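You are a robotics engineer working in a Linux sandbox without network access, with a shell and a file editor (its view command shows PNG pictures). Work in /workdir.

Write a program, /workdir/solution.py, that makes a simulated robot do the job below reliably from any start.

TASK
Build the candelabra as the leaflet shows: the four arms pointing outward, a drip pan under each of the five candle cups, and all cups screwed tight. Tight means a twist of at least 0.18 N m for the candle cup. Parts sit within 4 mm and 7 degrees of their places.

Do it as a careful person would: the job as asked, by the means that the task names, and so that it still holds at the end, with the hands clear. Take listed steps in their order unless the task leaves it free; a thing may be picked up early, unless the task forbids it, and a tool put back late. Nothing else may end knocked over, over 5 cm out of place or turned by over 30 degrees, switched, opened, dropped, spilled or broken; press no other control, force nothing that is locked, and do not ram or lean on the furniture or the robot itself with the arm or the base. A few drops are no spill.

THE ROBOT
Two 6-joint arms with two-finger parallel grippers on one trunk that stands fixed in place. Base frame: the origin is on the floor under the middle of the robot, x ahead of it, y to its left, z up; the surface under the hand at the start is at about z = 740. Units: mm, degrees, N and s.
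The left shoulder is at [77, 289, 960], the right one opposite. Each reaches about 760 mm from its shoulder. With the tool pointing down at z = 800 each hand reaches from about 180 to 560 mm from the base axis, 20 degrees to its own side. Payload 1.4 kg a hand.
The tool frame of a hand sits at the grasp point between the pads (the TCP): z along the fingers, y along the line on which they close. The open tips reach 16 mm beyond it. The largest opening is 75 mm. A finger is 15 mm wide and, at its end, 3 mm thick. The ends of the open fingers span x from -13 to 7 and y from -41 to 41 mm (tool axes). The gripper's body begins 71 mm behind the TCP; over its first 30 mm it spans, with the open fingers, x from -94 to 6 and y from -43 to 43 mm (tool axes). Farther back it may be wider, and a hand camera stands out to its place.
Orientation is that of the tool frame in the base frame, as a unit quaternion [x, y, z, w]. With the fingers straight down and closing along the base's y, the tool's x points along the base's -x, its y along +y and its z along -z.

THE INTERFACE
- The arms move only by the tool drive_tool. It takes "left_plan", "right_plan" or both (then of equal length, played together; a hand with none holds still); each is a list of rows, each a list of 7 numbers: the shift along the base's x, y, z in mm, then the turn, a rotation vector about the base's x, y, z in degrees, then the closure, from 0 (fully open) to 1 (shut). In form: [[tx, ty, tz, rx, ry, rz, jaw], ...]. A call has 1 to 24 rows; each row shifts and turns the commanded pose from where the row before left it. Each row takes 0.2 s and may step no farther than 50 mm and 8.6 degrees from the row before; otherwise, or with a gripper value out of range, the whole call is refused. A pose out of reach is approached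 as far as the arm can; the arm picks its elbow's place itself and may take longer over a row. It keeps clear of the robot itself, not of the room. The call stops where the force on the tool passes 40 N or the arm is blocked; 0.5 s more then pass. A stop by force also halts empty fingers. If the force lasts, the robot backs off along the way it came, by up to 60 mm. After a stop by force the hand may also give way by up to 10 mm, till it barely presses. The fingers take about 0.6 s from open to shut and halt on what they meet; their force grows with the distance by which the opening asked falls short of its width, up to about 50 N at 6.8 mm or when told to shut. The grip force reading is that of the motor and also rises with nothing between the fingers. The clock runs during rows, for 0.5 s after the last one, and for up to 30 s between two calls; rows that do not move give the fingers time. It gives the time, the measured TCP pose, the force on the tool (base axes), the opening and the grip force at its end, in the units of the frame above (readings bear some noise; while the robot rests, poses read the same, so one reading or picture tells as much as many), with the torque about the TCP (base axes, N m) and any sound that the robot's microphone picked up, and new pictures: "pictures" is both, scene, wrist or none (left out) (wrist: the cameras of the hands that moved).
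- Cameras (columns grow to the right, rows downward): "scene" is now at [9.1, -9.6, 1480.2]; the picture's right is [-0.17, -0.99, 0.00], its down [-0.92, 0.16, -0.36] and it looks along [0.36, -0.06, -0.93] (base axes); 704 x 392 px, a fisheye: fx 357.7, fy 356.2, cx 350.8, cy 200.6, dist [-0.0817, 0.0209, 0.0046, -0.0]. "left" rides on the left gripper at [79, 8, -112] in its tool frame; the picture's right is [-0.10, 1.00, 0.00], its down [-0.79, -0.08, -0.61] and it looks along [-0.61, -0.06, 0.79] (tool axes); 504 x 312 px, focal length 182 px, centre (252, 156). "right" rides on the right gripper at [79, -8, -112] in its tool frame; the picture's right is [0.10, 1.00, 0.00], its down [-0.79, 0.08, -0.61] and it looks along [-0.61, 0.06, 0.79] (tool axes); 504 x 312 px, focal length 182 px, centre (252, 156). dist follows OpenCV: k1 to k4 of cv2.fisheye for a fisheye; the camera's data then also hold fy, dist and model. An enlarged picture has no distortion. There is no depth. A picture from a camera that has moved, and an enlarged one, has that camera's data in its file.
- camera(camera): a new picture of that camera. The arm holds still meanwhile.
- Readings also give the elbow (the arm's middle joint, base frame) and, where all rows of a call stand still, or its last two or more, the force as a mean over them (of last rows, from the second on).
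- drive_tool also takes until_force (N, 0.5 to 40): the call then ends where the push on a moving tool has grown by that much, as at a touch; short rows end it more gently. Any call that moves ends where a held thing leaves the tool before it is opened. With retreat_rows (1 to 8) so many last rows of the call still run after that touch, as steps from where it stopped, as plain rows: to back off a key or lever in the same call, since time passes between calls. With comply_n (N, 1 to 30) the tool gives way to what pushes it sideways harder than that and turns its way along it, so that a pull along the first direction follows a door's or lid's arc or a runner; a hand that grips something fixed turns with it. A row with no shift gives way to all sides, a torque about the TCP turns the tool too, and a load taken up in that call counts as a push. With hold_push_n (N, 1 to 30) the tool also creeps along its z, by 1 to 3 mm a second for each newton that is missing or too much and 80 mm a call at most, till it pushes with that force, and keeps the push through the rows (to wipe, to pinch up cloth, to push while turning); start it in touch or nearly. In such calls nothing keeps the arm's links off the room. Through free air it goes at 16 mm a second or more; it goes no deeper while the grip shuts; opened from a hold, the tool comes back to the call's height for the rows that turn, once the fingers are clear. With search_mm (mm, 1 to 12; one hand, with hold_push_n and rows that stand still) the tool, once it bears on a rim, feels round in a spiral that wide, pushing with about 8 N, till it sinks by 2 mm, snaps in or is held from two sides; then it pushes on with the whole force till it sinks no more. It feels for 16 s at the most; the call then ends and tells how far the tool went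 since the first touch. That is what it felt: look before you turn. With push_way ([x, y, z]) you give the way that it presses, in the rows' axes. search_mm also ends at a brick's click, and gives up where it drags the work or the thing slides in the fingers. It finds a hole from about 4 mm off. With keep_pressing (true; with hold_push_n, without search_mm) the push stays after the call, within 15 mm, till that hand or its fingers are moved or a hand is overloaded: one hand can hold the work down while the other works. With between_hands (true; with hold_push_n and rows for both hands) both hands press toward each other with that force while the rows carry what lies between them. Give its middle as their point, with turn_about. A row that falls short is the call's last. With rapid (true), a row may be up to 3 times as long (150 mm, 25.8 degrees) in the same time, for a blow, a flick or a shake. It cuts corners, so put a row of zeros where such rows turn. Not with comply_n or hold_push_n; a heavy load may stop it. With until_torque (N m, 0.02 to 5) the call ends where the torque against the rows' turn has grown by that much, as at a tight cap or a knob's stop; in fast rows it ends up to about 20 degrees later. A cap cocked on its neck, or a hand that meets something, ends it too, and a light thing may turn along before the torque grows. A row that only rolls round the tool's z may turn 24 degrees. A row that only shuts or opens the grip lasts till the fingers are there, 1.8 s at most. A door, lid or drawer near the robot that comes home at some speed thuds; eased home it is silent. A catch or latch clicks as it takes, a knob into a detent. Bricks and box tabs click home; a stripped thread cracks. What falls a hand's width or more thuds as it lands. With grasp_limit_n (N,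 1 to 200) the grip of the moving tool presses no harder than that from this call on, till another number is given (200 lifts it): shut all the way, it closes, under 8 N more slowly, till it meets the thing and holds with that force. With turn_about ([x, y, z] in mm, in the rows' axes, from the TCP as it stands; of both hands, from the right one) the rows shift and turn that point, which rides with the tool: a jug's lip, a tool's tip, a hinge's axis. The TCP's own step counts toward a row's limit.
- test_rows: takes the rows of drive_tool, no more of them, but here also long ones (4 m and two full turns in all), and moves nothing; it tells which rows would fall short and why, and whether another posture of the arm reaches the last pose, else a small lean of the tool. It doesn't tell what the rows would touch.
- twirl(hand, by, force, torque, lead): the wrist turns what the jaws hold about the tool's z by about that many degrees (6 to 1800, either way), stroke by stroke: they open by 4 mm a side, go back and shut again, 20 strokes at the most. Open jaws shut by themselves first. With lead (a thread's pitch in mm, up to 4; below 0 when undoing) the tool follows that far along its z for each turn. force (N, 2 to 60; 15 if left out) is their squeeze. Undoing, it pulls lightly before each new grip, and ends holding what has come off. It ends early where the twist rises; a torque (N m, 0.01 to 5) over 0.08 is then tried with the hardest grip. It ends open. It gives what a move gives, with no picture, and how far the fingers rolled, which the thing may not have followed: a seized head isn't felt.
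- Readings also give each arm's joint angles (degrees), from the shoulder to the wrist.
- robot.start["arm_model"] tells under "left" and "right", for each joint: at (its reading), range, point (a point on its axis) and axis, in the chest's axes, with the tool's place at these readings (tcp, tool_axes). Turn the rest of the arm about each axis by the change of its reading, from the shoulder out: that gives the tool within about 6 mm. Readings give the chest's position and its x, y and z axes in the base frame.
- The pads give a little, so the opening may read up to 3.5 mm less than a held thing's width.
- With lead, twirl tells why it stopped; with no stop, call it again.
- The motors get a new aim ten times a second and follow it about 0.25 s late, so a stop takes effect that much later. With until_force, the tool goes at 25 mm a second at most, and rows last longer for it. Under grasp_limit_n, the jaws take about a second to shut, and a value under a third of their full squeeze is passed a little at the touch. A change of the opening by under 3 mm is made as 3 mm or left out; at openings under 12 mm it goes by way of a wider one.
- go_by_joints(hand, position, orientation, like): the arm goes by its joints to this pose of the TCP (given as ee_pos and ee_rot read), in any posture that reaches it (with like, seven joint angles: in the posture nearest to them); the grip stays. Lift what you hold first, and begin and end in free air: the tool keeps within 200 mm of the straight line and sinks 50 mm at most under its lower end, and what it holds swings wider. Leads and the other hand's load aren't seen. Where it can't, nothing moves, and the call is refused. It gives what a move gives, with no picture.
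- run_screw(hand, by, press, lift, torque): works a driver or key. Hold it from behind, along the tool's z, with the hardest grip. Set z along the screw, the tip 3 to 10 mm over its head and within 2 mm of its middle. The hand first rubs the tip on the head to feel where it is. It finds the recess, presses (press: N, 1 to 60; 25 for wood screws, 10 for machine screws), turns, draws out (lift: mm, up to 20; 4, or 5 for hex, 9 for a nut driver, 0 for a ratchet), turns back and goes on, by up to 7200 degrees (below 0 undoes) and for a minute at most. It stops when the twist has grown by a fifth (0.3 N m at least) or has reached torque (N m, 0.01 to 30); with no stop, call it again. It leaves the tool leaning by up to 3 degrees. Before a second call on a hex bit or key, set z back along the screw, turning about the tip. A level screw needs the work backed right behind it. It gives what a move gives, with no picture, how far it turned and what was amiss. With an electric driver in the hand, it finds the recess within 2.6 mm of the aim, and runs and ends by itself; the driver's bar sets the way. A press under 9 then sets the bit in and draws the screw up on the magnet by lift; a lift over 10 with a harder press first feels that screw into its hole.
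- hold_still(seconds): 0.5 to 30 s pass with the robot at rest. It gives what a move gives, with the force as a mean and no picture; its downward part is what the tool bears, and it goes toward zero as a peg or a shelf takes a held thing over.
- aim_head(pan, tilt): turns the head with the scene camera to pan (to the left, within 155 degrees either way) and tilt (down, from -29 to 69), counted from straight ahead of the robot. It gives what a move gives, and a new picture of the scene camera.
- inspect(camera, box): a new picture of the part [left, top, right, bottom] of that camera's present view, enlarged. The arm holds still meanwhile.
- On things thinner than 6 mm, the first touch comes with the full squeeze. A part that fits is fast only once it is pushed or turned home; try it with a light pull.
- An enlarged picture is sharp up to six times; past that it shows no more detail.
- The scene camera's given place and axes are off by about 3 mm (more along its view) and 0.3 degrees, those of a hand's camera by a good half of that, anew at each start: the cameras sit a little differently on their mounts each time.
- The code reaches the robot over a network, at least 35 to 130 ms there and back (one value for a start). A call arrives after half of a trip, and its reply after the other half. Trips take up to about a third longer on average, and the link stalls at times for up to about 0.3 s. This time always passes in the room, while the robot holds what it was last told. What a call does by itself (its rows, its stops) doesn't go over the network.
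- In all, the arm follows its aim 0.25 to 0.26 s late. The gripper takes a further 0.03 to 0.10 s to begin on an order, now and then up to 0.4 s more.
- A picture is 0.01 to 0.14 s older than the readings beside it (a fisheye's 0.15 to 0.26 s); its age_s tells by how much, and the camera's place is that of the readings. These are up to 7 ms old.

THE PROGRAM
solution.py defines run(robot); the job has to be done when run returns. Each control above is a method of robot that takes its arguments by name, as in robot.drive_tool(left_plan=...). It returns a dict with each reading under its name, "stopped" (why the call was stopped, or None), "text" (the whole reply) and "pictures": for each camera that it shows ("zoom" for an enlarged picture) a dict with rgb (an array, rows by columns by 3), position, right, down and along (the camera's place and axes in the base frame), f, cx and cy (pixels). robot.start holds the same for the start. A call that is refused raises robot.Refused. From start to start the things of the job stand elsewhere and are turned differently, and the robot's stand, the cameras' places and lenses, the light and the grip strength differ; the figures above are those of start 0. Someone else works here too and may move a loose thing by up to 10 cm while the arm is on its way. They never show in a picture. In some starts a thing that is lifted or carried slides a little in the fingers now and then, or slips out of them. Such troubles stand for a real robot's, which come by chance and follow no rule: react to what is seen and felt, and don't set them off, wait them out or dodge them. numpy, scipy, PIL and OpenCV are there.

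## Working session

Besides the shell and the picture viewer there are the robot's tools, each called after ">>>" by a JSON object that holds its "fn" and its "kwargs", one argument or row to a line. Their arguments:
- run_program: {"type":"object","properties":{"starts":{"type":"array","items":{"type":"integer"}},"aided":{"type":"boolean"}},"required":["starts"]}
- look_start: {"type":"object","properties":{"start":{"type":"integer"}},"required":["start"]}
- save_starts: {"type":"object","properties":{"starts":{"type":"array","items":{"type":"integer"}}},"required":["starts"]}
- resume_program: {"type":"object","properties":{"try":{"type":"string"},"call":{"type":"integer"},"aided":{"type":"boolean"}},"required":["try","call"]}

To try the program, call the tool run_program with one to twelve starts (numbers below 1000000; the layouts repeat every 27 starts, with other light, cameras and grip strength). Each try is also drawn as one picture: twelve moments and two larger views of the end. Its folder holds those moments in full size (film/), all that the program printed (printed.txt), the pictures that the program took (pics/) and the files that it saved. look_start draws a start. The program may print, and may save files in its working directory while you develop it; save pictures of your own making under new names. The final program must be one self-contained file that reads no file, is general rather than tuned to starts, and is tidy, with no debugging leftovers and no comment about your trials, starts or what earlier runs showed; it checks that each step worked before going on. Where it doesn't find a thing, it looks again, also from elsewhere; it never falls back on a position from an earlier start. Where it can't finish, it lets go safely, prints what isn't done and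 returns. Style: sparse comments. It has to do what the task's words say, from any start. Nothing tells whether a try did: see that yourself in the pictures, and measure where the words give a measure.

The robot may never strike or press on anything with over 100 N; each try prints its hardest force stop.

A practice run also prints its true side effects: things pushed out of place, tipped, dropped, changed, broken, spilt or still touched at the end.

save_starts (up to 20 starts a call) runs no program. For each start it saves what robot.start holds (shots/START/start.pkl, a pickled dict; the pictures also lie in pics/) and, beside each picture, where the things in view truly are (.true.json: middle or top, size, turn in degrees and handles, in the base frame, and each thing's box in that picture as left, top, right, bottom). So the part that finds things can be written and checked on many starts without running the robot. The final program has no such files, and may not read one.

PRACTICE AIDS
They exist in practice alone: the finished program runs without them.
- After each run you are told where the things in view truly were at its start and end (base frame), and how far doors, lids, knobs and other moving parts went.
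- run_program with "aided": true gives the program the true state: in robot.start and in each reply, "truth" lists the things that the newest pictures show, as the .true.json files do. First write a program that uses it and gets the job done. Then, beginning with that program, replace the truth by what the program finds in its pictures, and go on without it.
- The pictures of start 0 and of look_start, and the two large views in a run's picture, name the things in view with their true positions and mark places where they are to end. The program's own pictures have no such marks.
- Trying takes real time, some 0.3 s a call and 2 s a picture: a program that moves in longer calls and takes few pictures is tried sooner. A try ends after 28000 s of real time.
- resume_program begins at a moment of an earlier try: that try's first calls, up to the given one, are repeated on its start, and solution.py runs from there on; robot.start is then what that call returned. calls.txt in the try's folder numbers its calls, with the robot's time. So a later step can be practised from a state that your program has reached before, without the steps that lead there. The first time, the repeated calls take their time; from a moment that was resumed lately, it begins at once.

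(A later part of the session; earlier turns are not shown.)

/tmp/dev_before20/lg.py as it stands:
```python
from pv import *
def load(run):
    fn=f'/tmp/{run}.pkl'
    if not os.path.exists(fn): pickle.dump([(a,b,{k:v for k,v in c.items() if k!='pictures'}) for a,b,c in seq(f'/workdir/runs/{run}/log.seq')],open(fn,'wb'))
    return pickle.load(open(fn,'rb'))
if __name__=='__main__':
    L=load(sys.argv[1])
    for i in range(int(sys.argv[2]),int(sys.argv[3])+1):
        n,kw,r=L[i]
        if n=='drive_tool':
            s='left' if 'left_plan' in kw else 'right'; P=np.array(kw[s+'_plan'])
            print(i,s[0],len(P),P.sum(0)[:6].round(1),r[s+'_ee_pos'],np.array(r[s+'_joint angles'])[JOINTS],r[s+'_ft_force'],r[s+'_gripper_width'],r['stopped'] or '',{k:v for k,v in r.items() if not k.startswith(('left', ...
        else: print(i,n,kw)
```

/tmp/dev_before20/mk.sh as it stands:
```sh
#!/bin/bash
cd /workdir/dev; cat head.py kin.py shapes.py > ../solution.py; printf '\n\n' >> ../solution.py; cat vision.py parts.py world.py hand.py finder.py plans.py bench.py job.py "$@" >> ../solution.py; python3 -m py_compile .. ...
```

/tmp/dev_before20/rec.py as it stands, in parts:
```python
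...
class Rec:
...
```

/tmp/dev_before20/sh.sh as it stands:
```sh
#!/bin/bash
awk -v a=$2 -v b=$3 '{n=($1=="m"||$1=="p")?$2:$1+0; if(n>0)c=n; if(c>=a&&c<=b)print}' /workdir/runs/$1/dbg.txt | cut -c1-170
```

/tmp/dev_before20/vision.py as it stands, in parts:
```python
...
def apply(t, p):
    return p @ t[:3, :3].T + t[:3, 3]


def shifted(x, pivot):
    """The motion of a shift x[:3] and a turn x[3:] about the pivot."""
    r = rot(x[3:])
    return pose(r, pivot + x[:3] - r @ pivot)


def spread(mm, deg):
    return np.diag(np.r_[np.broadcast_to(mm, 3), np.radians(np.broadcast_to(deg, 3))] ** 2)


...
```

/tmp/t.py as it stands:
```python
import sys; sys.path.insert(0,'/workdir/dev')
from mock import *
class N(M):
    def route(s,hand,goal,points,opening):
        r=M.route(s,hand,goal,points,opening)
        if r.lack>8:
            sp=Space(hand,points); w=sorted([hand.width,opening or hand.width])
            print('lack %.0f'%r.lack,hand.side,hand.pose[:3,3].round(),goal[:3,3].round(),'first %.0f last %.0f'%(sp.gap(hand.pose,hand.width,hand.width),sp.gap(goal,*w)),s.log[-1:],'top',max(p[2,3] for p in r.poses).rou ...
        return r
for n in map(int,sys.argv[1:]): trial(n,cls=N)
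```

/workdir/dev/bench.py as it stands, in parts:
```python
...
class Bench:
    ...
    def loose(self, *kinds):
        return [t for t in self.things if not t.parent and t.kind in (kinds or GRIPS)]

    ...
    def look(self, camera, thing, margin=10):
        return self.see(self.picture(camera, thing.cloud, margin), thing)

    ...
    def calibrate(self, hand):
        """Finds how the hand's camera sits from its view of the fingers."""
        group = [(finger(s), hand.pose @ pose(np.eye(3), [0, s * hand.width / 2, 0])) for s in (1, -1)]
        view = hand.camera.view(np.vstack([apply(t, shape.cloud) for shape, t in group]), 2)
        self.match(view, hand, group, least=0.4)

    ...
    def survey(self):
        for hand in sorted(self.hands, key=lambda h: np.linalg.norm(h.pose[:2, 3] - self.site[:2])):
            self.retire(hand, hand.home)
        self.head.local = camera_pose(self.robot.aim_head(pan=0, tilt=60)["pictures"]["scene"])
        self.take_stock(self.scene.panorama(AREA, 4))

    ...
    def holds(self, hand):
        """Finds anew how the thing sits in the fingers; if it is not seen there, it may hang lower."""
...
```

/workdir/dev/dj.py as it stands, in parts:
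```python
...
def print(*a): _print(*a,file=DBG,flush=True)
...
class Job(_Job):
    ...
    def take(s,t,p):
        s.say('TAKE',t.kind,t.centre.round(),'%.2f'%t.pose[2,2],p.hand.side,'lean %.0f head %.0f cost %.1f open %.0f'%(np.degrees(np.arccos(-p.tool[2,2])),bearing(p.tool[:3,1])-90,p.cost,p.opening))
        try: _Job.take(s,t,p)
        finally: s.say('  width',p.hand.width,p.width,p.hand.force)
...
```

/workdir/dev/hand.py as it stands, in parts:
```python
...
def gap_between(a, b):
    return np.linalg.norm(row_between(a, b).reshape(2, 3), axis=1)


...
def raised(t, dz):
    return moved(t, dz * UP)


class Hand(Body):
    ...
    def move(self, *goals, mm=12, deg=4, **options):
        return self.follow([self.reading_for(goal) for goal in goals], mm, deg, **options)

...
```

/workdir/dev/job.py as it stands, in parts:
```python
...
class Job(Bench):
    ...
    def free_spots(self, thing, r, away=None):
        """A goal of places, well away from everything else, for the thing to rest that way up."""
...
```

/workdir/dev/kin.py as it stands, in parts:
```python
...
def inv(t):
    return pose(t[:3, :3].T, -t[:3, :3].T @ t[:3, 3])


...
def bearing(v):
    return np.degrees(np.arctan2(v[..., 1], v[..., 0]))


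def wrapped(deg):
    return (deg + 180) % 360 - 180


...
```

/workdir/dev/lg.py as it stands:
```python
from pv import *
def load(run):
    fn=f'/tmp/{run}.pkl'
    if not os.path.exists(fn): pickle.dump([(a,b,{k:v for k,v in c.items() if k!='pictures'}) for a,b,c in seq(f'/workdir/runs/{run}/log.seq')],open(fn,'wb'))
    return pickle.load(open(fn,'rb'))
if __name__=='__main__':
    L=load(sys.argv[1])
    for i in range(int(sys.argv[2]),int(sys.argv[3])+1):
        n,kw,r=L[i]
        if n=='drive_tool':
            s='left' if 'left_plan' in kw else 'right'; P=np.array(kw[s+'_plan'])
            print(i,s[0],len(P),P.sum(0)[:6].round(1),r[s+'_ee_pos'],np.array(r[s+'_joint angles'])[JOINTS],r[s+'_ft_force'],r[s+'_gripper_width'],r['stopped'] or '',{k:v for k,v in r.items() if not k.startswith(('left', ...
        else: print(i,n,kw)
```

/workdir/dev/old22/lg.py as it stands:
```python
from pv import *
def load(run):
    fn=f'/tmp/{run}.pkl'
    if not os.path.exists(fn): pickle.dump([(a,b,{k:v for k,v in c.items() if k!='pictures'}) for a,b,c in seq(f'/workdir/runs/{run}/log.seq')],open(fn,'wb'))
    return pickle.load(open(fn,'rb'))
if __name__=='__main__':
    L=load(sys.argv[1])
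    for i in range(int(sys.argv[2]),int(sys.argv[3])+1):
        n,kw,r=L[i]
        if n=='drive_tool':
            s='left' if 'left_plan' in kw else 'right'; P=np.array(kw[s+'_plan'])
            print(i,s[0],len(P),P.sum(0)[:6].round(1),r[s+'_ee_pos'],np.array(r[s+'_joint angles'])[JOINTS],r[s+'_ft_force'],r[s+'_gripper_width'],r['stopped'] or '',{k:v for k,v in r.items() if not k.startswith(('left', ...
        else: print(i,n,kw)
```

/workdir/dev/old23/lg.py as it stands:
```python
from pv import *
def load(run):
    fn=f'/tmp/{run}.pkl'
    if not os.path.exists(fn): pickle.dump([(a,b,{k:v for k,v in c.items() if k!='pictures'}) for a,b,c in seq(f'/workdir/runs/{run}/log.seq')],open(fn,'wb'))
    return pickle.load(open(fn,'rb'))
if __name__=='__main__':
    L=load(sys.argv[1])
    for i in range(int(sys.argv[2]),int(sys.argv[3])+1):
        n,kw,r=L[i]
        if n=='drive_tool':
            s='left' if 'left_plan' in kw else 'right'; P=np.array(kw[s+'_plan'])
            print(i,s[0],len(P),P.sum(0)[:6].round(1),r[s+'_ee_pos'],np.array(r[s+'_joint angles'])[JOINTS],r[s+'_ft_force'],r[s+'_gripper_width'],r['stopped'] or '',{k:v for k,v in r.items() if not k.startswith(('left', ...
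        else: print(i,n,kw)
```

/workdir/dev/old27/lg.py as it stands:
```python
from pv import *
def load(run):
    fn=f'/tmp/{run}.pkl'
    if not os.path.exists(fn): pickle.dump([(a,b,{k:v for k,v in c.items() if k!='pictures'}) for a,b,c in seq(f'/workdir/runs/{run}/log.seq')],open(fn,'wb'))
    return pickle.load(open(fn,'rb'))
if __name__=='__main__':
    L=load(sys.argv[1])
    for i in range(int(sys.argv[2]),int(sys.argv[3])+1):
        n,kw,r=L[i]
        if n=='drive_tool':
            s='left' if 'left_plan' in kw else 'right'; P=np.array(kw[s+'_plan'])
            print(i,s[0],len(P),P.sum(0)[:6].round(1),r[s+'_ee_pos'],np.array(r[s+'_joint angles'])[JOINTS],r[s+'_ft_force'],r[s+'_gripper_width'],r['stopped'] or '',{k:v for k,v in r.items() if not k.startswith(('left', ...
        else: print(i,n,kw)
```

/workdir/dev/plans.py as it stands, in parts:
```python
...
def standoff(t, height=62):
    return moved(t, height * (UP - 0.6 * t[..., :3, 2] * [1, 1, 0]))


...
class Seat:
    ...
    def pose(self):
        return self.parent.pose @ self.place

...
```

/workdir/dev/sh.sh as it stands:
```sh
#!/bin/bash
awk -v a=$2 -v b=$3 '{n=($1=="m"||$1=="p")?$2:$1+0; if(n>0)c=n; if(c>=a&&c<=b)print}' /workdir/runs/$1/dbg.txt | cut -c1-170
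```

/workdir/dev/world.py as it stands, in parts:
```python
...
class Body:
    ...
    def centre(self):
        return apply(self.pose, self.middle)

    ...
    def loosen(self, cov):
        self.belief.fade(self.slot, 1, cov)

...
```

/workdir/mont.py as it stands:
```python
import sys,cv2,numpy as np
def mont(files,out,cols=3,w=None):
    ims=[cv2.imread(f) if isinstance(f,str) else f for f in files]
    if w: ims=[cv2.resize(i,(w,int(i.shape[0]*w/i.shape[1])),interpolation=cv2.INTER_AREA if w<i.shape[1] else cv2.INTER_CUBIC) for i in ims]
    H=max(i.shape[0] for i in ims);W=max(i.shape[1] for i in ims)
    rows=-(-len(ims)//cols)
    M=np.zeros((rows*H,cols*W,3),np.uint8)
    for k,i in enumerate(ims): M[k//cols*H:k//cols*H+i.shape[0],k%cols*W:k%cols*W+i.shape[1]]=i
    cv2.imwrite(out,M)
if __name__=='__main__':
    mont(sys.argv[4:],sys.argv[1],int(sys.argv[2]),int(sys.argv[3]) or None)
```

```bash
cd /workdir/dev; ./sh.sh 028_start120 392 412; ./sh.sh 028_start120 545 565; cd /workdir/runs/028_start120; ls | grep -E 'v0(39|40|55|56)' | tr '\n' ' '
```

```text
     p 392 l 42 [318.2 434.7 844.2] st [ 0.9 -0.7 -1.4] F [0.2 0.  1.1] T 0.01 w 23.4 el 140
     m 393 left arm q0.67 n55 [-0.76  1.07  0.24] [ 0.88  0.45 -0.06] 
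     m 393 left rack q0.93 n180 [ 0.05  0.38 -0.8 ] [ 0.63  0.2  -0.02] 
     p 394 l 5 [329.  432.9 798.5] st [ 0.9  0.7 -1.7] F [-0.9 -0.1  1. ] T 0.0 w 23.4 el 144
     m 395 left arm q0.67 n72 [-0.08 -0.97  0.54] [ 0.15  0.02 -0.08] 
     p 396 l 4 [335.  435.6 780.6] st [ 0.5 -0.5 -2. ] F [0.5 0.3 1.2] T 0.01 w 23.4 el 144
     p 397 l 1 [334.5 435.2 779.4] st [ 0.5 -1.3 -1. ] F [-1.5 -0.6  0.1] T -0.02 w 23.4 el 144
     p 398 l 2 [335.  434.7 779.4] st [-0.  -0.8 -1. ] F [-1.7  0.   1.2] T 0.05 w 6.2 el 144
398 t448   width 6.2 7.2 [-1.7  0.   1.2]
     p 399 l 14 [311.7 433.7 839.2] st [ 4.9 -0.5  1.4] F [ 0.3 -0.6 -2.9] T 0.02 w 6.2 el 141
     m 400 left rack q0.15 n30 [3.75 9.44 0.52] [-0.36  0.07  0.31] BAD
     m 401 scene rack q0.31 n79 [-3.11 13.75  0.28] [-0.07 -0.21 -3.42] BAD
     p 402 l 9 [336.9 434.5 804.9] st [ 3.  -0.3 -0.1] F [-1.9 -0.3 -1. ] T 0.05 w 6.2 el 142
     p 403 l 4 [336.9 437.8 787.3] st [ 1.1 -3.4 -1.1] F [ 1.5 -0.2 -1.5] T 0.03 w 6.2 el 143
     p 404 l 1 [335.6 435.9 785.8] st [ 1.2 -3.3 -1.2] F [ 0.8  0.5 -1.5] T -0.02 w 6.2 el 143
     p 405 l 1 [335.1 435.9 784.8] st [ 1.3 -4.1 -1.9] F [-1.3  0.1 -0.4] T 0.02 w 6.2 el 144
     p 406 l 1 [335.1 434.6 782.4] st [ 1.2 -3.4 -1.1] F [-0.4  0.5  0. ] T -0.01 w 6.2 el 144
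     p 407 l 1 [335.1 433.6 781.5] st [ 1.2 -2.3 -1.9] F [-1.8  0.8  1. ] T -0.01 w 6.2 el 144
     p 408 l 1 [334.6 434.7 780.8] st [ 1.6 -2.8 -2.9] F [-4.1 -2.3  7.1] T 0.04 w 6.2 el 144
     p 409 l 1 [334.4 435.  781. ] st [ 1.2 -3.7 -2.3] F [0.4 0.2 2.5] T 0.04 w 6.2 el 144
     p 410 l 2 [334.  434.  780.7] st [ 1.6 -2.8 -2. ] F [0.4 0.  1.1] T 0.02 w 23.2 el 144
     p 411 l 4 [334.7 432.8 830.1] st [ 0.9 -1.6 -1.4] F [-1.9 -0.1 -0.6] T 0.02 w 23.2 el 139
411 t462 TROUBLE the arm stuck in the rack ['advance', 'pick', 'pick']
     post right [-124. -381.  410.]
     p 412 r 18 [ 241.1 -353.4 1148.5] st [-1.4  1.1  0.3] F [0.3 0.3 1. ] T 0.01 w 74.7 el 96
     post left [-124.  323.  410.]
     m 545 scene foot+ q0.68 n265 [0.05 0.02 0.16] [-0.02  0.07  0.  ] 
     m 545 scene rack q0.92 n211 [-0.21  4.89 -0.19] [ 0.11 -0.12  0.89] 
     m 545 scene cup q0.83 n39 [-0.05  0.02  0.11] [-0.07  0.01 -0.12] 
     m 545 scene cup q0.83 n43 [-0.04  0.02  0.09] [-0.1   0.02 -0.37] 
     m 545 scene cup q0.83 n39 [ 0.02 -0.01  0.01] [-0.02 -0.09 -0.21] 
     m 545 scene cup q0.83 n44 [-0.01 -0.03 -0.05] [-0.03 -0.01  0.11] 
     m 545 scene cup q0.81 n32 [ 0.05  0.   -0.06] [-0.   -0.09  0.08] 
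     m 545 scene foot q0.71 n68 [ 0.44  0.04 -1.21] [0.   0.08 0.06] 
     m 545 scene neck q0.71 n34 [ 0.06  0.06 -0.12] [-0.06  0.08  0.42] 
     m 545 scene pan q0.70 n46 [-0.11  0.03  0.15] [ 0.01 -0.12 -0.08] 
     m 545 scene pan q0.69 n48 [-0.06 -0.03  0.08] [-0.02 -0.16  0.13] 
     m 545 scene pan q0.68 n53 [-0.11 -0.06  0.21] [ 0.2  -0.08  0.43] 
     m 545 scene arm q0.63 n45 [4.14 0.79 1.35] [-1.03  9.23  1.68] 
     m 545 scene pan q0.72 n53 [-0.09  0.09  0.19] [-0.15 -0.07 -0.11] 
     m 545 scene pan q0.65 n54 [-0.12  0.05  0.36] [-0.21 -0.2  -0.36] 
545 t618 stock [('rack', 385, 417, 749, 1.0), ('cup', 450, -238, 756, 1.0), ('cup', 350, -279, 756, 1.0), ('cup', 448, -161, 757, 1.0), ('cup', 366, -179, 756, 1.0), ('cu
545 t618 RACKED arm
545 t618 TAKE arm [333. 433. 779.] 0.99 left lean 10 head 5 cost 16.0 open 23
     travel left [317. 432. 842.]
     post right [ -45. -256.  245.]
     p 546 r 12 [ 318.2 -228.5  984. ] st [0.2 1.  0.4] F [ 0.7 -1.2  0.9] T 0.0 w 74.7 el 130
     p 547 l 16 [316.8 433.1 844.2] st [ 1.4 -2.3 -4.2] F [-0.4 -0.8  1.3] T 0.0 w 23.5 el 123
     m 548 left arm q0.62 n50 [-0.66  0.63  1.  ] [0.87 0.08 0.2 ] 
     m 548 left rack q0.93 n162 [-0.19  0.15 -0.48] [0.21 0.22 0.07] 
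     p 549 l 5 [320.8 430.9 798.2] st [ 2.5 -1.5 -3.6] F [-0.4  0.1  0.7] T 0.03 w 23.5 el 127
     m 550 left arm q0.65 n71 [-0.07 -0.64  0.79] [ 0.24 -0.16 -0.23] 
     p 551 l 4 [325.1 430.6 781.4] st [ 1.1 -0.1 -4.2] F [-0.4 -0.5  0.3] T -0.04 w 23.5 el 127
     p 552 l 1 [323.9 432.3 780.2] st [ 1.  -0.5 -3.5] F [ 0.3 -1.2  0. ] T 0.02 w 23.5 el 128
     p 553 l 2 [323.9 432.8 780.2] st [ 1.  -1.  -3.5] F [0.3 0.7 3.2] T 0.0 w 6.2 el 127
553 t634   width 6.2 7.2 [0.3 0.7 3.2]
     p 554 l 13 [316.3 431.5 840.9] st [ 2.3 -0.8 -2.2] F [-1.4 -0.5 -2.3] T 0.03 w 6.2 el 124
     m 555 left rack q0.94 n165 [-0.07  0.25  0.37] [ 0.17 -0.07  0.23] 
     m 556 left arm q0.76 n58 [-0.54 -0.57  0.25] [-0.29 -0.22 -0.92] 
556 t637 INSERT arm [352.  40. 841.]
     travel left [313.  81. 920.]
     p 557 l 21 [314.   82.6 920.3] st [ 1.8 -2.3 -1.6] F [ 0.9 -0.7 -0.9] T -0.04 w 6.2 el 110 off [-9.42 11.65 53.42]
     m 558 left arm q0.73 n58 [-0.06 -0.07 -0.09] [ 0.04  0.15 -0.11] 
     post right [-178. -254.  295.]
     p 559 r 10 [ 187.3 -225.8 1036.8] st [-1.3  1.8 -1.3] F [ 0.7 -1.8 -1. ] T 0.03 w 74.7 el 129
     m 560 right foot+ q0.71 n194 [-1.28  0.07 -7.57] [0.27 0.53 0.31] 
     m 561 left foot+ q0.70 n160 [ 1.18  0.48 -1.82] [-1.04  0.47 -0.36] 
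     m 562 left arm q0.74 n45 [-0.48  0.96  0.22] [-0.02 -1.45 -1.41] 
     m 562 left arm q0.72 n52 [ 0.1   0.58 -0.37] [-1.78  0.75 -0.32] 
     m 562 left hub q0.84 n42 [ 0.52 -0.5  -0.49] [-0.7  -0.08 -0.28] 
     m 562 left foot q0.97 n24 [-0.08 -0.07 -0.07] [-0.12  0.24  0.04] 
     p 563 l 4 [324.3  70.4 898.3] st [ 1.5 -1.1 -3.2] F [ 0.1  0.  -0.4] T 0.01 w 6.2 el 111 off [ 0.66 -0.87 32.64]
     p 564 l 1 [322.9  72.4 895.3] st [ 2.6 -1.9 -1.7] F [ 1.4 -0.3 -0.9] T 0.02 w 6.2 el 112 off [-0.73  1.21 29.54]
     p 565 l 1 [323.8  71.2 897.3] st [ 2.8 -1.4 -2.1] F [ 0.1 -0.9 -1.1] T 0.01 w 6.2 el 112 off [-0.12 -0.29 31.55]
v0390.jpg v0393.jpg v0395.jpg v0400.jpg v0401.jpg v0550.jpg v0555.jpg v0556.jpg v0558.jpg v0560.jpg v0561.jpg v0562.jpg v0566.jpg v0567.jpg v0568.jpg 
```

```bash
cd /workdir/runs; grep -B3 -A2 'TROUBLE a move was stopped\|a stroke was stopped' 028_start84/dbg.txt 028_start81/dbg.txt 028_start99/dbg.txt | cut -c1-260; grep -h "TAKE bead" 022_start15/dbg.txt 023_start42/dbg.txt 027_start69/dbg.txt; grep -h " site " 022_start15/dbg.txt 023_start42/dbg.txt 027_start69/dbg.txt
```

```text
028_start84/dbg.txt-     travel right [ 447. -399.  816.]
028_start84/dbg.txt-   STOP 58 drive_tool stopped in row 5 (right hand): the held thing left the tool; the commanded pose is now the measured one
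028_start84/dbg.txt-     p 58 r 13 [ 482.  -156.6  820.4] st [0. 0. 0.] F [2.1 0.2 0.3] T 0.0 w 0.0 el 84
028_start84/dbg.txt:58 t61 TROUBLE a move was stopped ['bring_foot', 'clear_away', 'put_down', 'put_down', 'travel', 'travel', 'run_along']
028_start84/dbg.txt-     post right [-120. -352.  410.]
028_start84/dbg.txt-     p 59 r 20 [ 241.2 -350.9 1149.8] st [-0.7 -1.3  0.3] F [0.8 0.5 0.5] T 0.0 w 74.9 el 95
--
028_start84/dbg.txt-   STOP 157 drive_tool stopped in row 7 (left hand): the held thing left the tool; the commanded pose is now the measured one
028_start84/dbg.txt-     p 157 l 27 [485.4 287.3 846.2] st [0. 0. 0.] F [-0.4 -0.3 -0.4] T -0.02 w 0.0 el 127 off [131.36 288.58  49.8 ]
028_start84/dbg.txt-157 t197   inserted [317.08  49.74   1.26] [-0.4 -0.3 -0.4]
028_start84/dbg.txt:157 t197 TROUBLE a move was stopped ['advance', 'mount', 'insert', 'insert', 'travel', 'travel', 'run_along']
028_start84/dbg.txt-     post right [-121. -349.  410.]
028_start84/dbg.txt-     p 158 r 12 [ 242.8 -351.3 1150.6] st [-3.1  0.8 -0.2] F [-0.9 -0.4 -2. ] T 0.01 w 74.9 el 94
--
028_start84/dbg.txt-   STOP 517 drive_tool stopped in row 8 (left hand): the held thing left the tool; the commanded pose is now the measured one
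028_start84/dbg.txt-     p 517 l 20 [449.  147.3 889. ] st [0. 0. 0.] F [-1.4  1.6 -1.1] T -0.01 w 0.0 el 92 off [ 90.62 148.32  -9.36]
028_start84/dbg.txt-517 t633   inserted [173.79  -9.65   0.5 ] [-1.4  1.6 -1.1]
028_start84/dbg.txt:517 t633 TROUBLE a move was stopped ['advance', 'mount', 'insert', 'insert', 'travel', 'travel', 'run_along']
028_start84/dbg.txt-     post left [-121.  355.  410.]
028_start84/dbg.txt-     p 518 l 17 [ 241.3  353.7 1150.7] st [-1.2 -1.5 -1. ] F [ 0.2 -0.7  1.2] T -0.01 w 74.9 el 95
--
028_start84/dbg.txt-   STOP 785 drive_tool stopped in row 6 (left hand): the held thing left the tool; the commanded pose is now the measured one
028_start84/dbg.txt-     p 785 l 28 [ 258.9 -134.5  926.9] st [0. 0. 0.] F [ 0.2  0.9 -1.1] T 0.01 w 0.0 el 52 off [-157.2  -186.19   25.04]
028_start84/dbg.txt-785 t951   inserted [243.66  25.22   0.43] [ 0.2  0.9 -1.1]
028_start84/dbg.txt:785 t951 TROUBLE a move was stopped ['advance', 'mount', 'insert', 'insert', 'travel', 'travel', 'run_along']
028_start84/dbg.txt-     post left [-121.  355.  410.]
028_start84/dbg.txt-     p 787 l 28 [ 239.4  351.7 1148.4] st [ 0.2 -0.1  2.3] F [-0.5 -0.9 -1.6] T -0.04 w 74.9 el 96
--
028_start81/dbg.txt-   STOP 577 drive_tool stopped in row 8 (right hand): the held thing left the tool; the commanded pose is now the measured one
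028_start81/dbg.txt-     p 577 r 39 [ 401.7 -310.4  842.5] st [0. 0. 0.] F [-0.4  0.1 -1. ] T 0.03 w 0.0 el 112 off [  97.8  -332.78  -58.43]
028_start81/dbg.txt-577 t698   inserted [346.87 -58.33   1.28] [-0.4  0.1 -1. ]
028_start81/dbg.txt:577 t698 TROUBLE a move was stopped ['advance', 'mount', 'insert', 'insert', 'travel', 'travel', 'run_along']
028_start81/dbg.txt-     post left [-122.  384.  410.]
028_start81/dbg.txt-     p 578 l 12 [ 240.5  351.8 1147. ] st [-2.1  0.2  0.8] F [-0.1 -0.4 -1.5] T 0.06 w 74.8 el 96
--
028_start99/dbg.txt-   HEARD 91 thud
028_start99/dbg.txt-     p 91 l 21 [503.   97.4 937.1] st [0. 0. 0.] F [-0.3  0.7 -1.4] T 0.06 w 0.0 el 91 off [112.22  80.61 139.82]
028_start99/dbg.txt-91 t123   inserted [138.19 139.81   0.64] [-0.3  0.7 -1.4]
028_start99/dbg.txt:91 t123 TROUBLE a move was stopped ['advance', 'mount', 'insert', 'insert', 'travel', 'travel', 'run_along']
028_start99/dbg.txt-     post left [-155.  340.  410.]
028_start99/dbg.txt-     p 92 l 17 [ 241.2  352.  1150.5] st [-1.2  0.1 -0.5] F [ 0.2  0.9 -1.9] T -0.03 w 74.2 el 94
--
028_start99/dbg.txt-     p 987 r 19 [444.2 -45.6 911.1] st [ 0.5 -0.3  4.2] F [ 1.   0.1 -0.6] T 0.09 w 26.5 el 55
028_start99/dbg.txt-   STOP 988 drive_tool stopped in row 19 (right hand): the held thing left the tool; the commanded pose is now the measured one
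028_start99/dbg.txt-     p 988 r 19 [457.9 -62.7 911.8] st [0. 0. 0.] F [-3.4 -3.5 -0.8] T 0.0 w 0.0 el 54
028_start99/dbg.txt:988 t1306 TROUBLE a stroke was stopped ['advance', 'screw', 'drive', 'drive']
028_start99/dbg.txt-     post right [-155. -364.  410.]
028_start99/dbg.txt-     p 990 r 29 [ 237.9 -347.9 1152.3] st [ 1.8 -4.4 -2. ] F [ 0.4 -0.6  1.1] T -0.06 w 75.1 el 92
145 t175 TAKE bead [731. 271. 749.] 1.00 left lean 45 head -10 cost 21.4 open 45
146 t168 TAKE bead [737. 267. 749.] 1.00 left lean 45 head -10 cost 27.3 open 45
145 t167 TAKE bead [735. 271. 749.] 1.00 left lean 45 head -10 cost 21.1 open 45
29 t25 site [375.  15. 740.] [array([ 1. , -1.8,  0.9, -1.5,  0.6, -3.2]), array([-0.1, -1.4,  0.6, -0.4,  1.3, -0.6])]
29 t21 site [375.  15. 740.] [array([ 1.7, -0.8,  0.2, -1.9,  1.1, -3.1]), array([-0.2, -0.5,  0.1, -0.5,  1.3, -0.7])]
29 t22 site [390.  15. 740.] [array([ 1.4, -0.8,  0.2, -2. ,  0.8, -3.1]), array([-0.1, -0.3, -0. , -0.7,  1.2, -0.9])]
```

```bash
cd /workdir/runs/028_start120; python3 /workdir/mont.py /tmp/a.png 3 600 v0395.jpg v0400.jpg v0401.jpg v0550.jpg v0555.jpg v0556.jpg; cd /workdir/dev; grep -E 'stock|TAKE arm|rack' /workdir/runs/028_start93/dbg.txt | awk '{print}' | cut -c1-110 | sed -n '1,70p'; python3 - <<'E'
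from lg import *
for run in ('028_start120','028_start93'):
    L=load(run); last=None
    for i,e in enumerate(L[:600]):
        T=e[2].get('truth')
        if T and i>380:
            a=[(np.round(t['centre'],0).tolist(),t['yaw'],t['tilt']) for t in T if 'scroll' in t['name'] and t['centre'][1]>400 and t['centre'][0]<360]
            if a and a!=last: print(run,i,e[0],a); last=a
E
```

```text
     m 13 scene rack q0.88 n213 [ 0.32  0.31 -0.06] [0.02 0.02 0.02] 
13 t8 stock [('bead', 525, 84, 749, 1.0), ('rack', 389, 415, 749, 1.0), ('cup', 317, 29, 757, 1.0), ('cup', 33
     m 145 scene rack q0.92 n209 [ 0.2   0.25 -0.39] [ 0.04 -0.04  0.02] 
145 t177 stock [('bead', 524, 82, 749, 1.0), ('rack', 387, 414, 749, 1.0), ('cup', 450, -237, 756, 1.0), ('cup
145 t177 TAKE arm [355. 206. 766.] 1.00 right lean 35 head 84 cost 8.9 open 23
294 t379 TAKE arm [291. 224. 766.] 1.00 right lean 30 head 64 cost 2.5 open 23
336 t439 TAKE arm [494. 534. 766.] 1.00 left lean 15 head -13 cost 4.6 open 23
375 t486 TAKE arm [401. 599. 766.] 1.00 left lean 15 head -62 cost 6.8 open 23
416 t540 TAKE arm [329. 434. 773.] 1.00 left lean 30 head 2 cost 10.0 open 23
     m 419 left rack q0.94 n180 [ 0.03  0.08 -0.6 ] [ 0.32  0.25 -0.1 ] 
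     m 425 left rack q0.17 n35 [1.42 7.54 0.8 ] [-0.17 -0.03 -0.02] BAD
     m 426 scene rack q0.30 n77 [-3.89 12.14  0.16] [ 0.24  0.17 -3.43] BAD
436 t569 TROUBLE the arm stuck in the rack ['advance', 'pick', 'pick']
     m 447 scene rack q0.93 n209 [ 0.14 -2.35 -0.04] [ 0.02  0.02 -2.12] 
447 t577 stock [('rack', 386, 411, 749, 1.0), ('cup', 449, -237, 756, 1.0), ('cup', 350, -279, 756, 1.0), ('cu
447 t577 TAKE arm [330. 434. 773.] 1.00 left lean 30 head 2 cost 13.6 open 17
     m 450 left rack q0.94 n185 [-0.    0.45 -0.78] [ 0.37  0.22 -0.03] 
     m 456 left rack q0.25 n51 [1.81 4.32 2.02] [-0.15  0.07  1.7 ] BAD
     m 457 scene rack q0.18 n49 [-5.23  5.24  0.21] [ 0.03 -0.09 -2.31] BAD
466 t608 TROUBLE the arm stuck in the rack ['advance', 'pick', 'pick']
     m 477 scene rack q0.93 n210 [ 0.26  0.54 -0.13] [ 0.01 -0.    0.23] 
477 t616 stock [('rack', 386, 412, 749, 1.0), ('cup', 449, -237, 756, 1.0), ('cup', 350, -279, 756, 1.0), ('cu
477 t616 TAKE arm [330. 434. 775.] 1.00 left lean 30 head 3 cost 16.3 open 23
     m 480 left rack q0.94 n183 [-0.05  0.12 -0.74] [ 0.31  0.23 -0.07] 
     m 486 left rack q0.25 n53 [0.41 4.97 1.48] [-0.27 -0.08  2.07] BAD
     m 487 scene rack q0.18 n47 [-5.92  4.95  0.33] [ 0.28  0.28 -2.68] BAD
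496 t646 TROUBLE the arm stuck in the rack ['advance', 'pick', 'pick']
     m 507 scene rack q0.92 n209 [ 0.35  0.13 -0.11] [-0.   -0.02  0.39] 
507 t654 stock [('rack', 386, 412, 749, 1.0), ('cup', 449, -237, 756, 1.0), ('cup', 350, -279, 756, 1.0), ('cu
507 t654 TAKE arm [330. 433. 776.] 1.00 left lean 30 head 3 cost 19.1 open 23
     m 510 left rack q0.94 n185 [ 0.04  0.13 -0.51] [ 0.33  0.11 -0.05] 
     m 516 left rack q0.17 n37 [ 0.61  2.02 -0.15] [ 0.37 -0.3   0.3 ] BAD
     m 517 scene rack q0.17 n45 [-6.22  8.15  0.03] [-0.35 -0.03 -0.77] BAD
526 t685 TROUBLE the arm stuck in the rack ['advance', 'pick', 'pick']
     m 537 scene rack q0.91 n209 [ 0.11  1.92 -0.15] [ 0.03 -0.02 -0.54] 
537 t693 stock [('rack', 386, 414, 749, 1.0), ('cup', 449, -237, 756, 1.0), ('cup', 350, -279, 756, 1.0), ('cu
537 t693 TAKE arm [331. 433. 776.] 1.00 left lean 30 head 3 cost 22.5 open 23
     m 540 left rack q0.94 n184 [ 0.02  0.25 -0.78] [ 0.31  0.23 -0.05] 
     m 547 left rack q0.18 n38 [ 2.6   2.93 -0.32] [ 0.55 -0.22  0.39] BAD
     m 548 scene rack q0.17 n45 [-6.36  6.89 -0.03] [-0.4  -0.07 -2.2 ] BAD
556 t723 TROUBLE the arm stuck in the rack ['advance', 'pick', 'pick']
     m 567 scene rack q0.90 n205 [ 1.52  3.22 -0.17] [ 0.02 -0.03 -0.27] 
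567 t731 stock [('rack', 387, 417, 749, 1.0), ('cup', 449, -237, 756, 1.0), ('cup', 350, -279, 756, 1.0), ('cu
567 t731 TAKE arm [336. 434. 780.] 0.99 left lean 10 head 4 cost 15.8 open 23
     m 570 left rack q0.94 n160 [-0.09  0.28 -0.37] [0.1  0.18 0.09] 
     m 576 left rack q0.95 n166 [-1.23 -0.38  0.07] [ 0.24 -0.01  0.18] 
     m 607 left rack q0.99 n39 [ 0.35  0.06 -0.49] [-0.06  0.16  0.11] 
     m 772 left rack q0.94 n92 [ 0.26  0.11 -0.24] [0.13 0.08 0.1 ] 
028_start120 381 drive_tool [([332.0, 436.0, 773.0], -178.0, 0)]
028_start120 399 drive_tool [([309.0, 434.0, 832.0], -178.0, 1)]
028_start120 402 drive_tool [([334.0, 436.0, 798.0], -178.0, 1)]
028_start120 403 drive_tool [([335.0, 438.0, 781.0], -178.0, 1)]
028_start120 404 drive_tool [([333.0, 437.0, 779.0], -178.0, 0)]
028_start120 405 drive_tool [([333.0, 437.0, 778.0], -178.0, 1)]
028_start120 406 drive_tool [([332.0, 436.0, 776.0], -178.0, 1)]
028_start120 407 drive_tool [([332.0, 435.0, 775.0], -177.0, 2)]
028_start120 408 drive_tool [([332.0, 435.0, 774.0], -177.0, 1)]
028_start120 410 drive_tool [([332.0, 435.0, 774.0], -177.0, 2)]
028_start120 430 drive_tool [([309.0, 433.0, 834.0], -177.0, 0)]
028_start120 433 drive_tool [([334.0, 436.0, 800.0], -177.0, 2)]
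028_start120 434 drive_tool [([334.0, 435.0, 783.0], -177.0, 3)]
028_start120 435 drive_tool [([334.0, 435.0, 781.0], -177.0, 2)]
028_start120 436 drive_tool [([332.0, 434.0, 778.0], -177.0, 2)]
028_start120 437 drive_tool [([332.0, 435.0, 777.0], -178.0, 2)]
028_start120 438 drive_tool [([332.0, 435.0, 776.0], -178.0, 2)]
028_start120 439 drive_tool [([332.0, 435.0, 775.0], -178.0, 2)]
028_start120 440 drive_tool [([332.0, 435.0, 775.0], -177.0, 2)]
028_start120 459 drive_tool [([332.0, 434.0, 775.0], -177.0, 2)]
028_start120 460 drive_tool [([309.0, 431.0, 835.0], -177.0, 1)]
028_start120 463 drive_tool [([334.0, 435.0, 801.0], -177.0, 2)]
028_start120 464 drive_tool [([334.0, 434.0, 782.0], -177.0, 2)]
028_start120 465 drive_tool [([334.0, 434.0, 781.0], -177.0, 2)]
028_start120 466 drive_tool [([334.0, 434.0, 778.0], -177.0, 2)]
028_start120 467 drive_tool [([333.0, 434.0, 778.0], -177.0, 2)]
028_start120 468 drive_tool [([333.0, 433.0, 777.0], -177.0, 2)]
028_start120 469 drive_tool [([334.0, 434.0, 776.0], -177.0, 1)]
028_start120 489 drive_tool [([334.0, 433.0, 776.0], -177.0, 1)]
028_start120 490 drive_tool [([311.0, 430.0, 836.0], -176.0, 1)]
028_start120 493 drive_tool [([335.0, 435.0, 801.0], -176.0, 1)]
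028_start120 494 drive_tool [([333.0, 433.0, 784.0], -176.0, 1)]
028_start120 495 drive_tool [([333.0, 433.0, 781.0], -176.0, 1)]
028_start120 496 drive_tool [([334.0, 433.0, 780.0], -176.0, 1)]
028_start120 497 drive_tool [([334.0, 433.0, 780.0], -177.0, 1)]
028_start120 498 drive_tool [([334.0, 433.0, 778.0], -177.0, 1)]
028_start120 499 drive_tool [([334.0, 433.0, 777.0], -176.0, 0)]
028_start120 523 drive_tool [([334.0, 432.0, 777.0], -176.0, 2)]
028_start120 524 drive_tool [([310.0, 429.0, 837.0], -176.0, 2)]
028_start120 527 drive_tool [([334.0, 434.0, 801.0], -176.0, 2)]
028_start120 528 drive_tool [([335.0, 434.0, 785.0], -176.0, 2)]
028_start120 529 drive_tool [([335.0, 434.0, 784.0], -176.0, 2)]
028_start120 530 drive_tool [([335.0, 434.0, 783.0], -177.0, 2)]
028_start120 531 drive_tool [([336.0, 434.0, 783.0], -176.0, 2)]
028_start120 532 drive_tool [([336.0, 434.0, 782.0], -176.0, 4)]
028_start120 533 drive_tool [([338.0, 434.0, 779.0], -175.0, 9)]
028_start120 554 drive_tool [([330.0, 433.0, 840.0], -175.0, 9)]
028_start93 381 drive_tool [([332.0, 436.0, 773.0], -178.0, 0)]
028_start93 423 drive_tool [([333.0, 435.0, 773.0], -178.0, 0)]
028_start93 424 drive_tool [([308.0, 432.0, 832.0], -178.0, 2)]
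028_start93 427 drive_tool [([335.0, 436.0, 799.0], -178.0, 1)]
028_start93 428 drive_tool [([334.0, 436.0, 781.0], -177.0, 0)]
028_start93 429 drive_tool [([333.0, 436.0, 779.0], -177.0, 1)]
028_start93 430 drive_tool [([333.0, 435.0, 778.0], -178.0, 1)]
028_start93 431 drive_tool [([332.0, 435.0, 776.0], -178.0, 2)]
028_start93 432 drive_tool [([333.0, 435.0, 775.0], -178.0, 2)]
028_start93 433 drive_tool [([333.0, 435.0, 774.0], -178.0, 2)]
028_start93 434 drive_tool [([333.0, 435.0, 774.0], -178.0, 1)]
028_start93 435 drive_tool [([333.0, 435.0, 774.0], -178.0, 2)]
028_start93 454 drive_tool [([333.0, 434.0, 774.0], -178.0, 2)]
028_start93 455 drive_tool [([308.0, 431.0, 833.0], -177.0, 1)]
028_start93 458 drive_tool [([335.0, 436.0, 801.0], -177.0, 2)]
028_start93 459 drive_tool [([336.0, 437.0, 782.0], -177.0, 3)]
028_start93 460 drive_tool [([334.0, 435.0, 780.0], -178.0, 2)]
028_start93 461 drive_tool [([333.0, 434.0, 778.0], -177.0, 2)]
028_start93 462 drive_tool [([333.0, 434.0, 777.0], -177.0, 2)]
028_start93 463 drive_tool [([333.0, 435.0, 776.0], -177.0, 2)]
028_start93 464 drive_tool [([333.0, 435.0, 775.0], -177.0, 2)]
028_start93 485 drive_tool [([308.0, 431.0, 834.0], -177.0, 1)]
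028_start93 488 drive_tool [([335.0, 437.0, 801.0], -177.0, 2)]
028_start93 489 drive_tool [([335.0, 436.0, 783.0], -176.0, 3)]
028_start93 490 drive_tool [([334.0, 434.0, 781.0], -177.0, 2)]
028_start93 491 drive_tool [([333.0, 434.0, 779.0], -177.0, 2)]
028_start93 492 drive_tool [([333.0, 434.0, 778.0], -177.0, 2)]
028_start93 493 drive_tool [([333.0, 434.0, 777.0], -177.0, 2)]
028_start93 494 drive_tool [([333.0, 434.0, 776.0], -177.0, 1)]
028_start93 515 drive_tool [([310.0, 431.0, 834.0], -176.0, 1)]
028_start93 518 drive_tool [([335.0, 435.0, 802.0], -177.0, 1)]
028_start93 519 drive_tool [([334.0, 434.0, 783.0], -177.0, 1)]
028_start93 520 drive_tool [([334.0, 434.0, 781.0], -177.0, 1)]
028_start93 521 drive_tool [([334.0, 434.0, 780.0], -177.0, 1)]
028_start93 522 drive_tool [([334.0, 434.0, 779.0], -177.0, 1)]
028_start93 523 drive_tool [([334.0, 434.0, 778.0], -177.0, 1)]
028_start93 524 drive_tool [([334.0, 434.0, 777.0], -177.0, 0)]
028_start93 546 drive_tool [([311.0, 431.0, 835.0], -177.0, 1)]
028_start93 549 drive_tool [([334.0, 435.0, 802.0], -176.0, 0)]
028_start93 550 drive_tool [([336.0, 435.0, 785.0], -177.0, 1)]
028_start93 551 drive_tool [([336.0, 434.0, 784.0], -177.0, 0)]
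028_start93 552 drive_tool [([336.0, 434.0, 784.0], -177.0, 1)]
028_start93 553 drive_tool [([337.0, 434.0, 783.0], -177.0, 2)]
028_start93 554 drive_tool [([338.0, 435.0, 783.0], -177.0, 3)]
028_start93 555 drive_tool [([340.0, 435.0, 779.0], -177.0, 9)]
028_start93 574 drive_tool [([340.0, 434.0, 779.0], -176.0, 9)]
028_start93 575 drive_tool [([333.0, 432.0, 840.0], -177.0, 10)]
028_start93 577 inspect [([333.0, 432.0, 840.0], -177.0, 9)]
```

View /tmp/a.png

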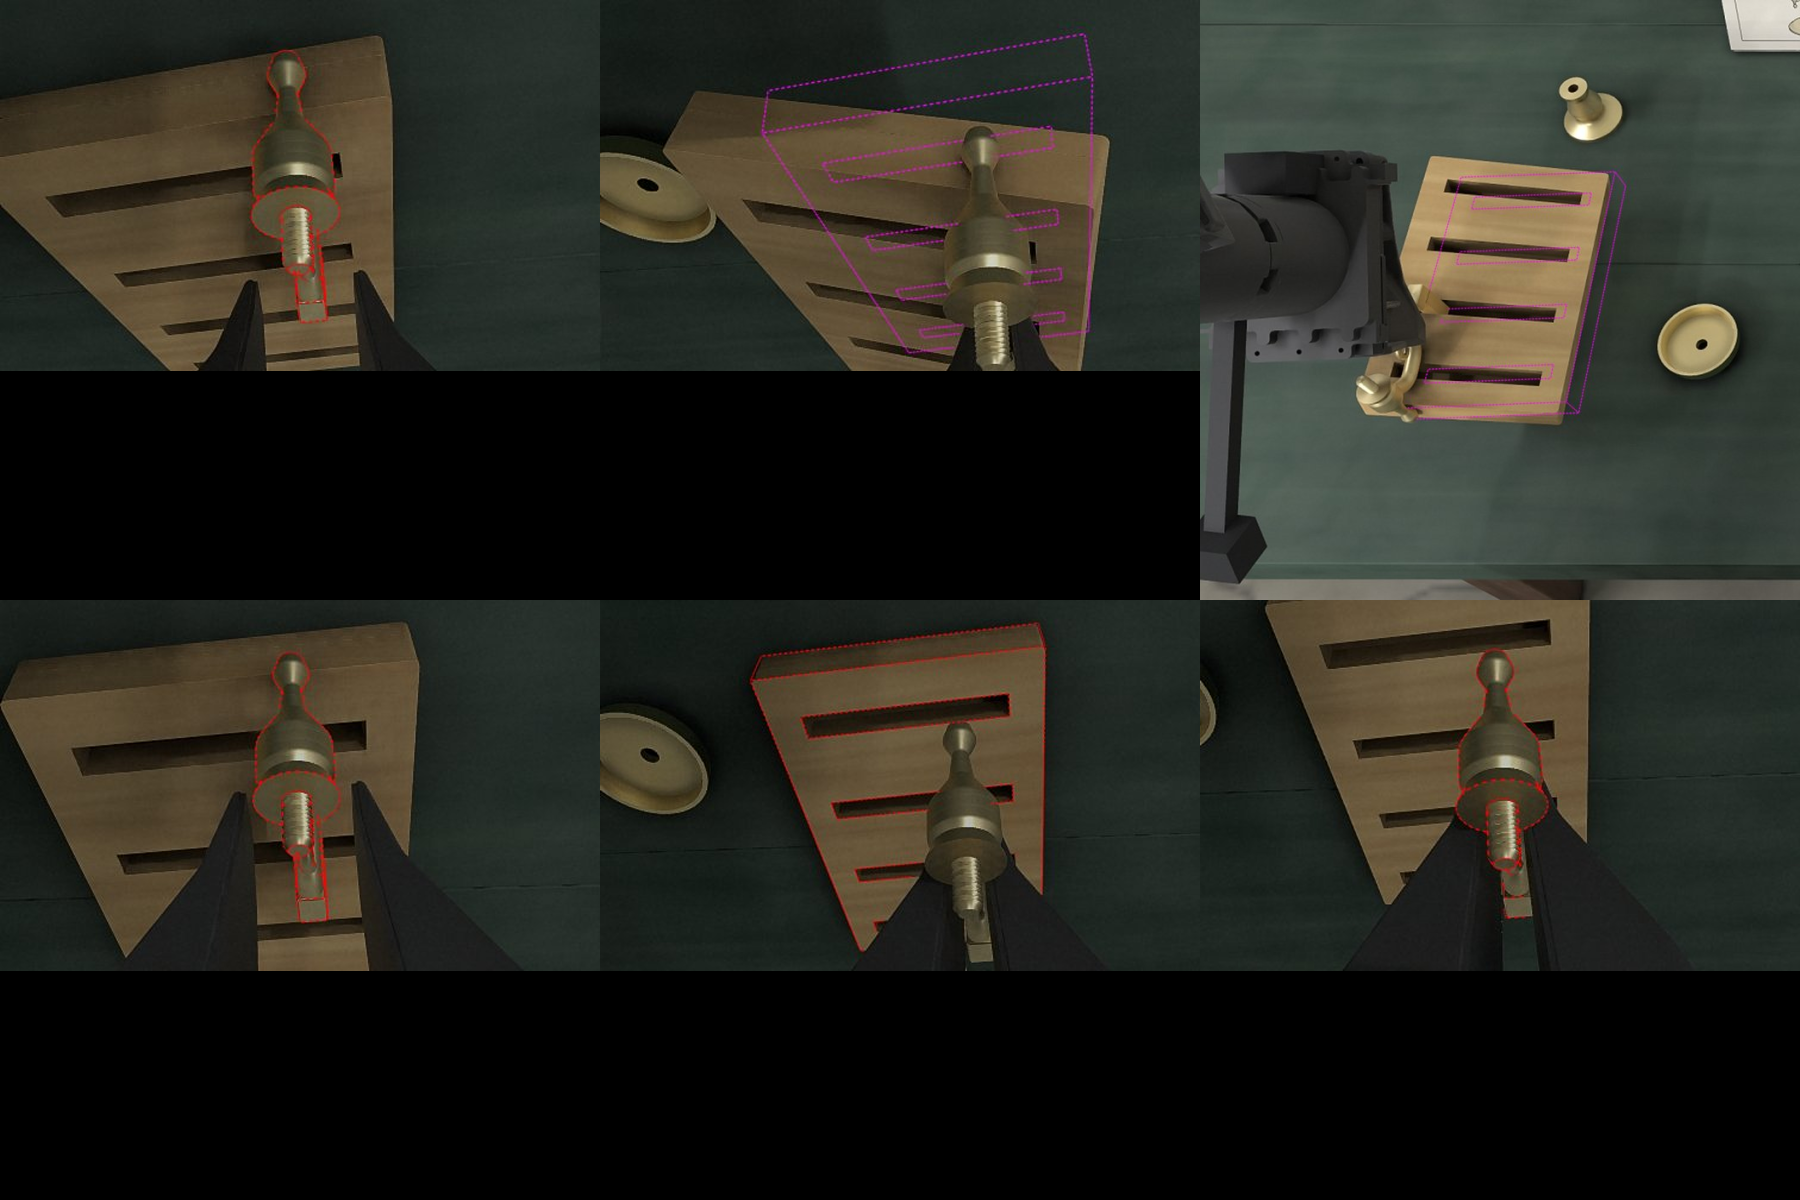

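```bash
cd /workdir/dev; cat > t_rack.py <<'E'
import os
def run(robot):
    robot=Rec(robot); j=Job(robot)
    for h in j.hands: j.calibrate(h)
    j.survey(); j.foot=j.loose('foot')[0]
    thing=max(j.loose('arm'),key=lambda t:t.centre[2]); rack=j.loose('rack')[0]; r0=rack.pose
    plan=j.plan(thing,[j.free_spots(thing,thing.pose[:3,:3])])[0]
    j.take(thing,plan); hand=plan.hand; tool=hand.pose; V=int.from_bytes(os.urandom(2),'big')%len(VARIANTS); V=VARIANTS[V]
    peg=apply(thing.pose,np.array([0,0,5.])); R=thing.pose[:3,:3]
    yaw=wrapped(4*(bearing(rack.pose[:3,0])-bearing(R[:,0])))/4
    def at(h,a,b,c): return raised(shifted(np.r_[0,0,0,R@np.radians([a,b,c])],peg)@tool,h)
    ph=np.linspace(0,8*np.pi,33)
    if V=='cone': way=[at(4+.6*p,5*np.cos(p),5*np.sin(p),0) for p in ph]
    if V=='coneyaw': way=[at(0,0,0,yaw)]+[at(4+.6*p,5*np.cos(p),5*np.sin(p),yaw) for p in ph]
    if V=='yaw': way=[at(0,0,0,yaw),at(20,0,0,yaw)]
    if V=='twist': way=[at(2+.7*p,0,0,yaw+6*np.sin(p)) for p in ph]
    hand.move(*way,mm=5,deg=8)
    hand.move(raised(tool,24),standoff(tool),mm=5)
    rack.loosen(spread([3,3,0],[0,0,3]))
    ok=j.look(hand.camera,rack)
    _print(V,'yaw %.1f'%yaw,'rack stayed',ok,gap_between(r0,rack.pose).round(1),'w',hand.width,'held',j.holds(hand),(inv(thing.pose)@hand.pose)[:3,3].round(),'%.3f'%thing.pose[2,2])
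E
(cat t_rack.py; echo "VARIANTS=['cone','coneyaw','yaw','twist']") > /tmp/t.py; ./mk.sh rec.py dj.py /tmp/t.py
```

```text
(no output)
```

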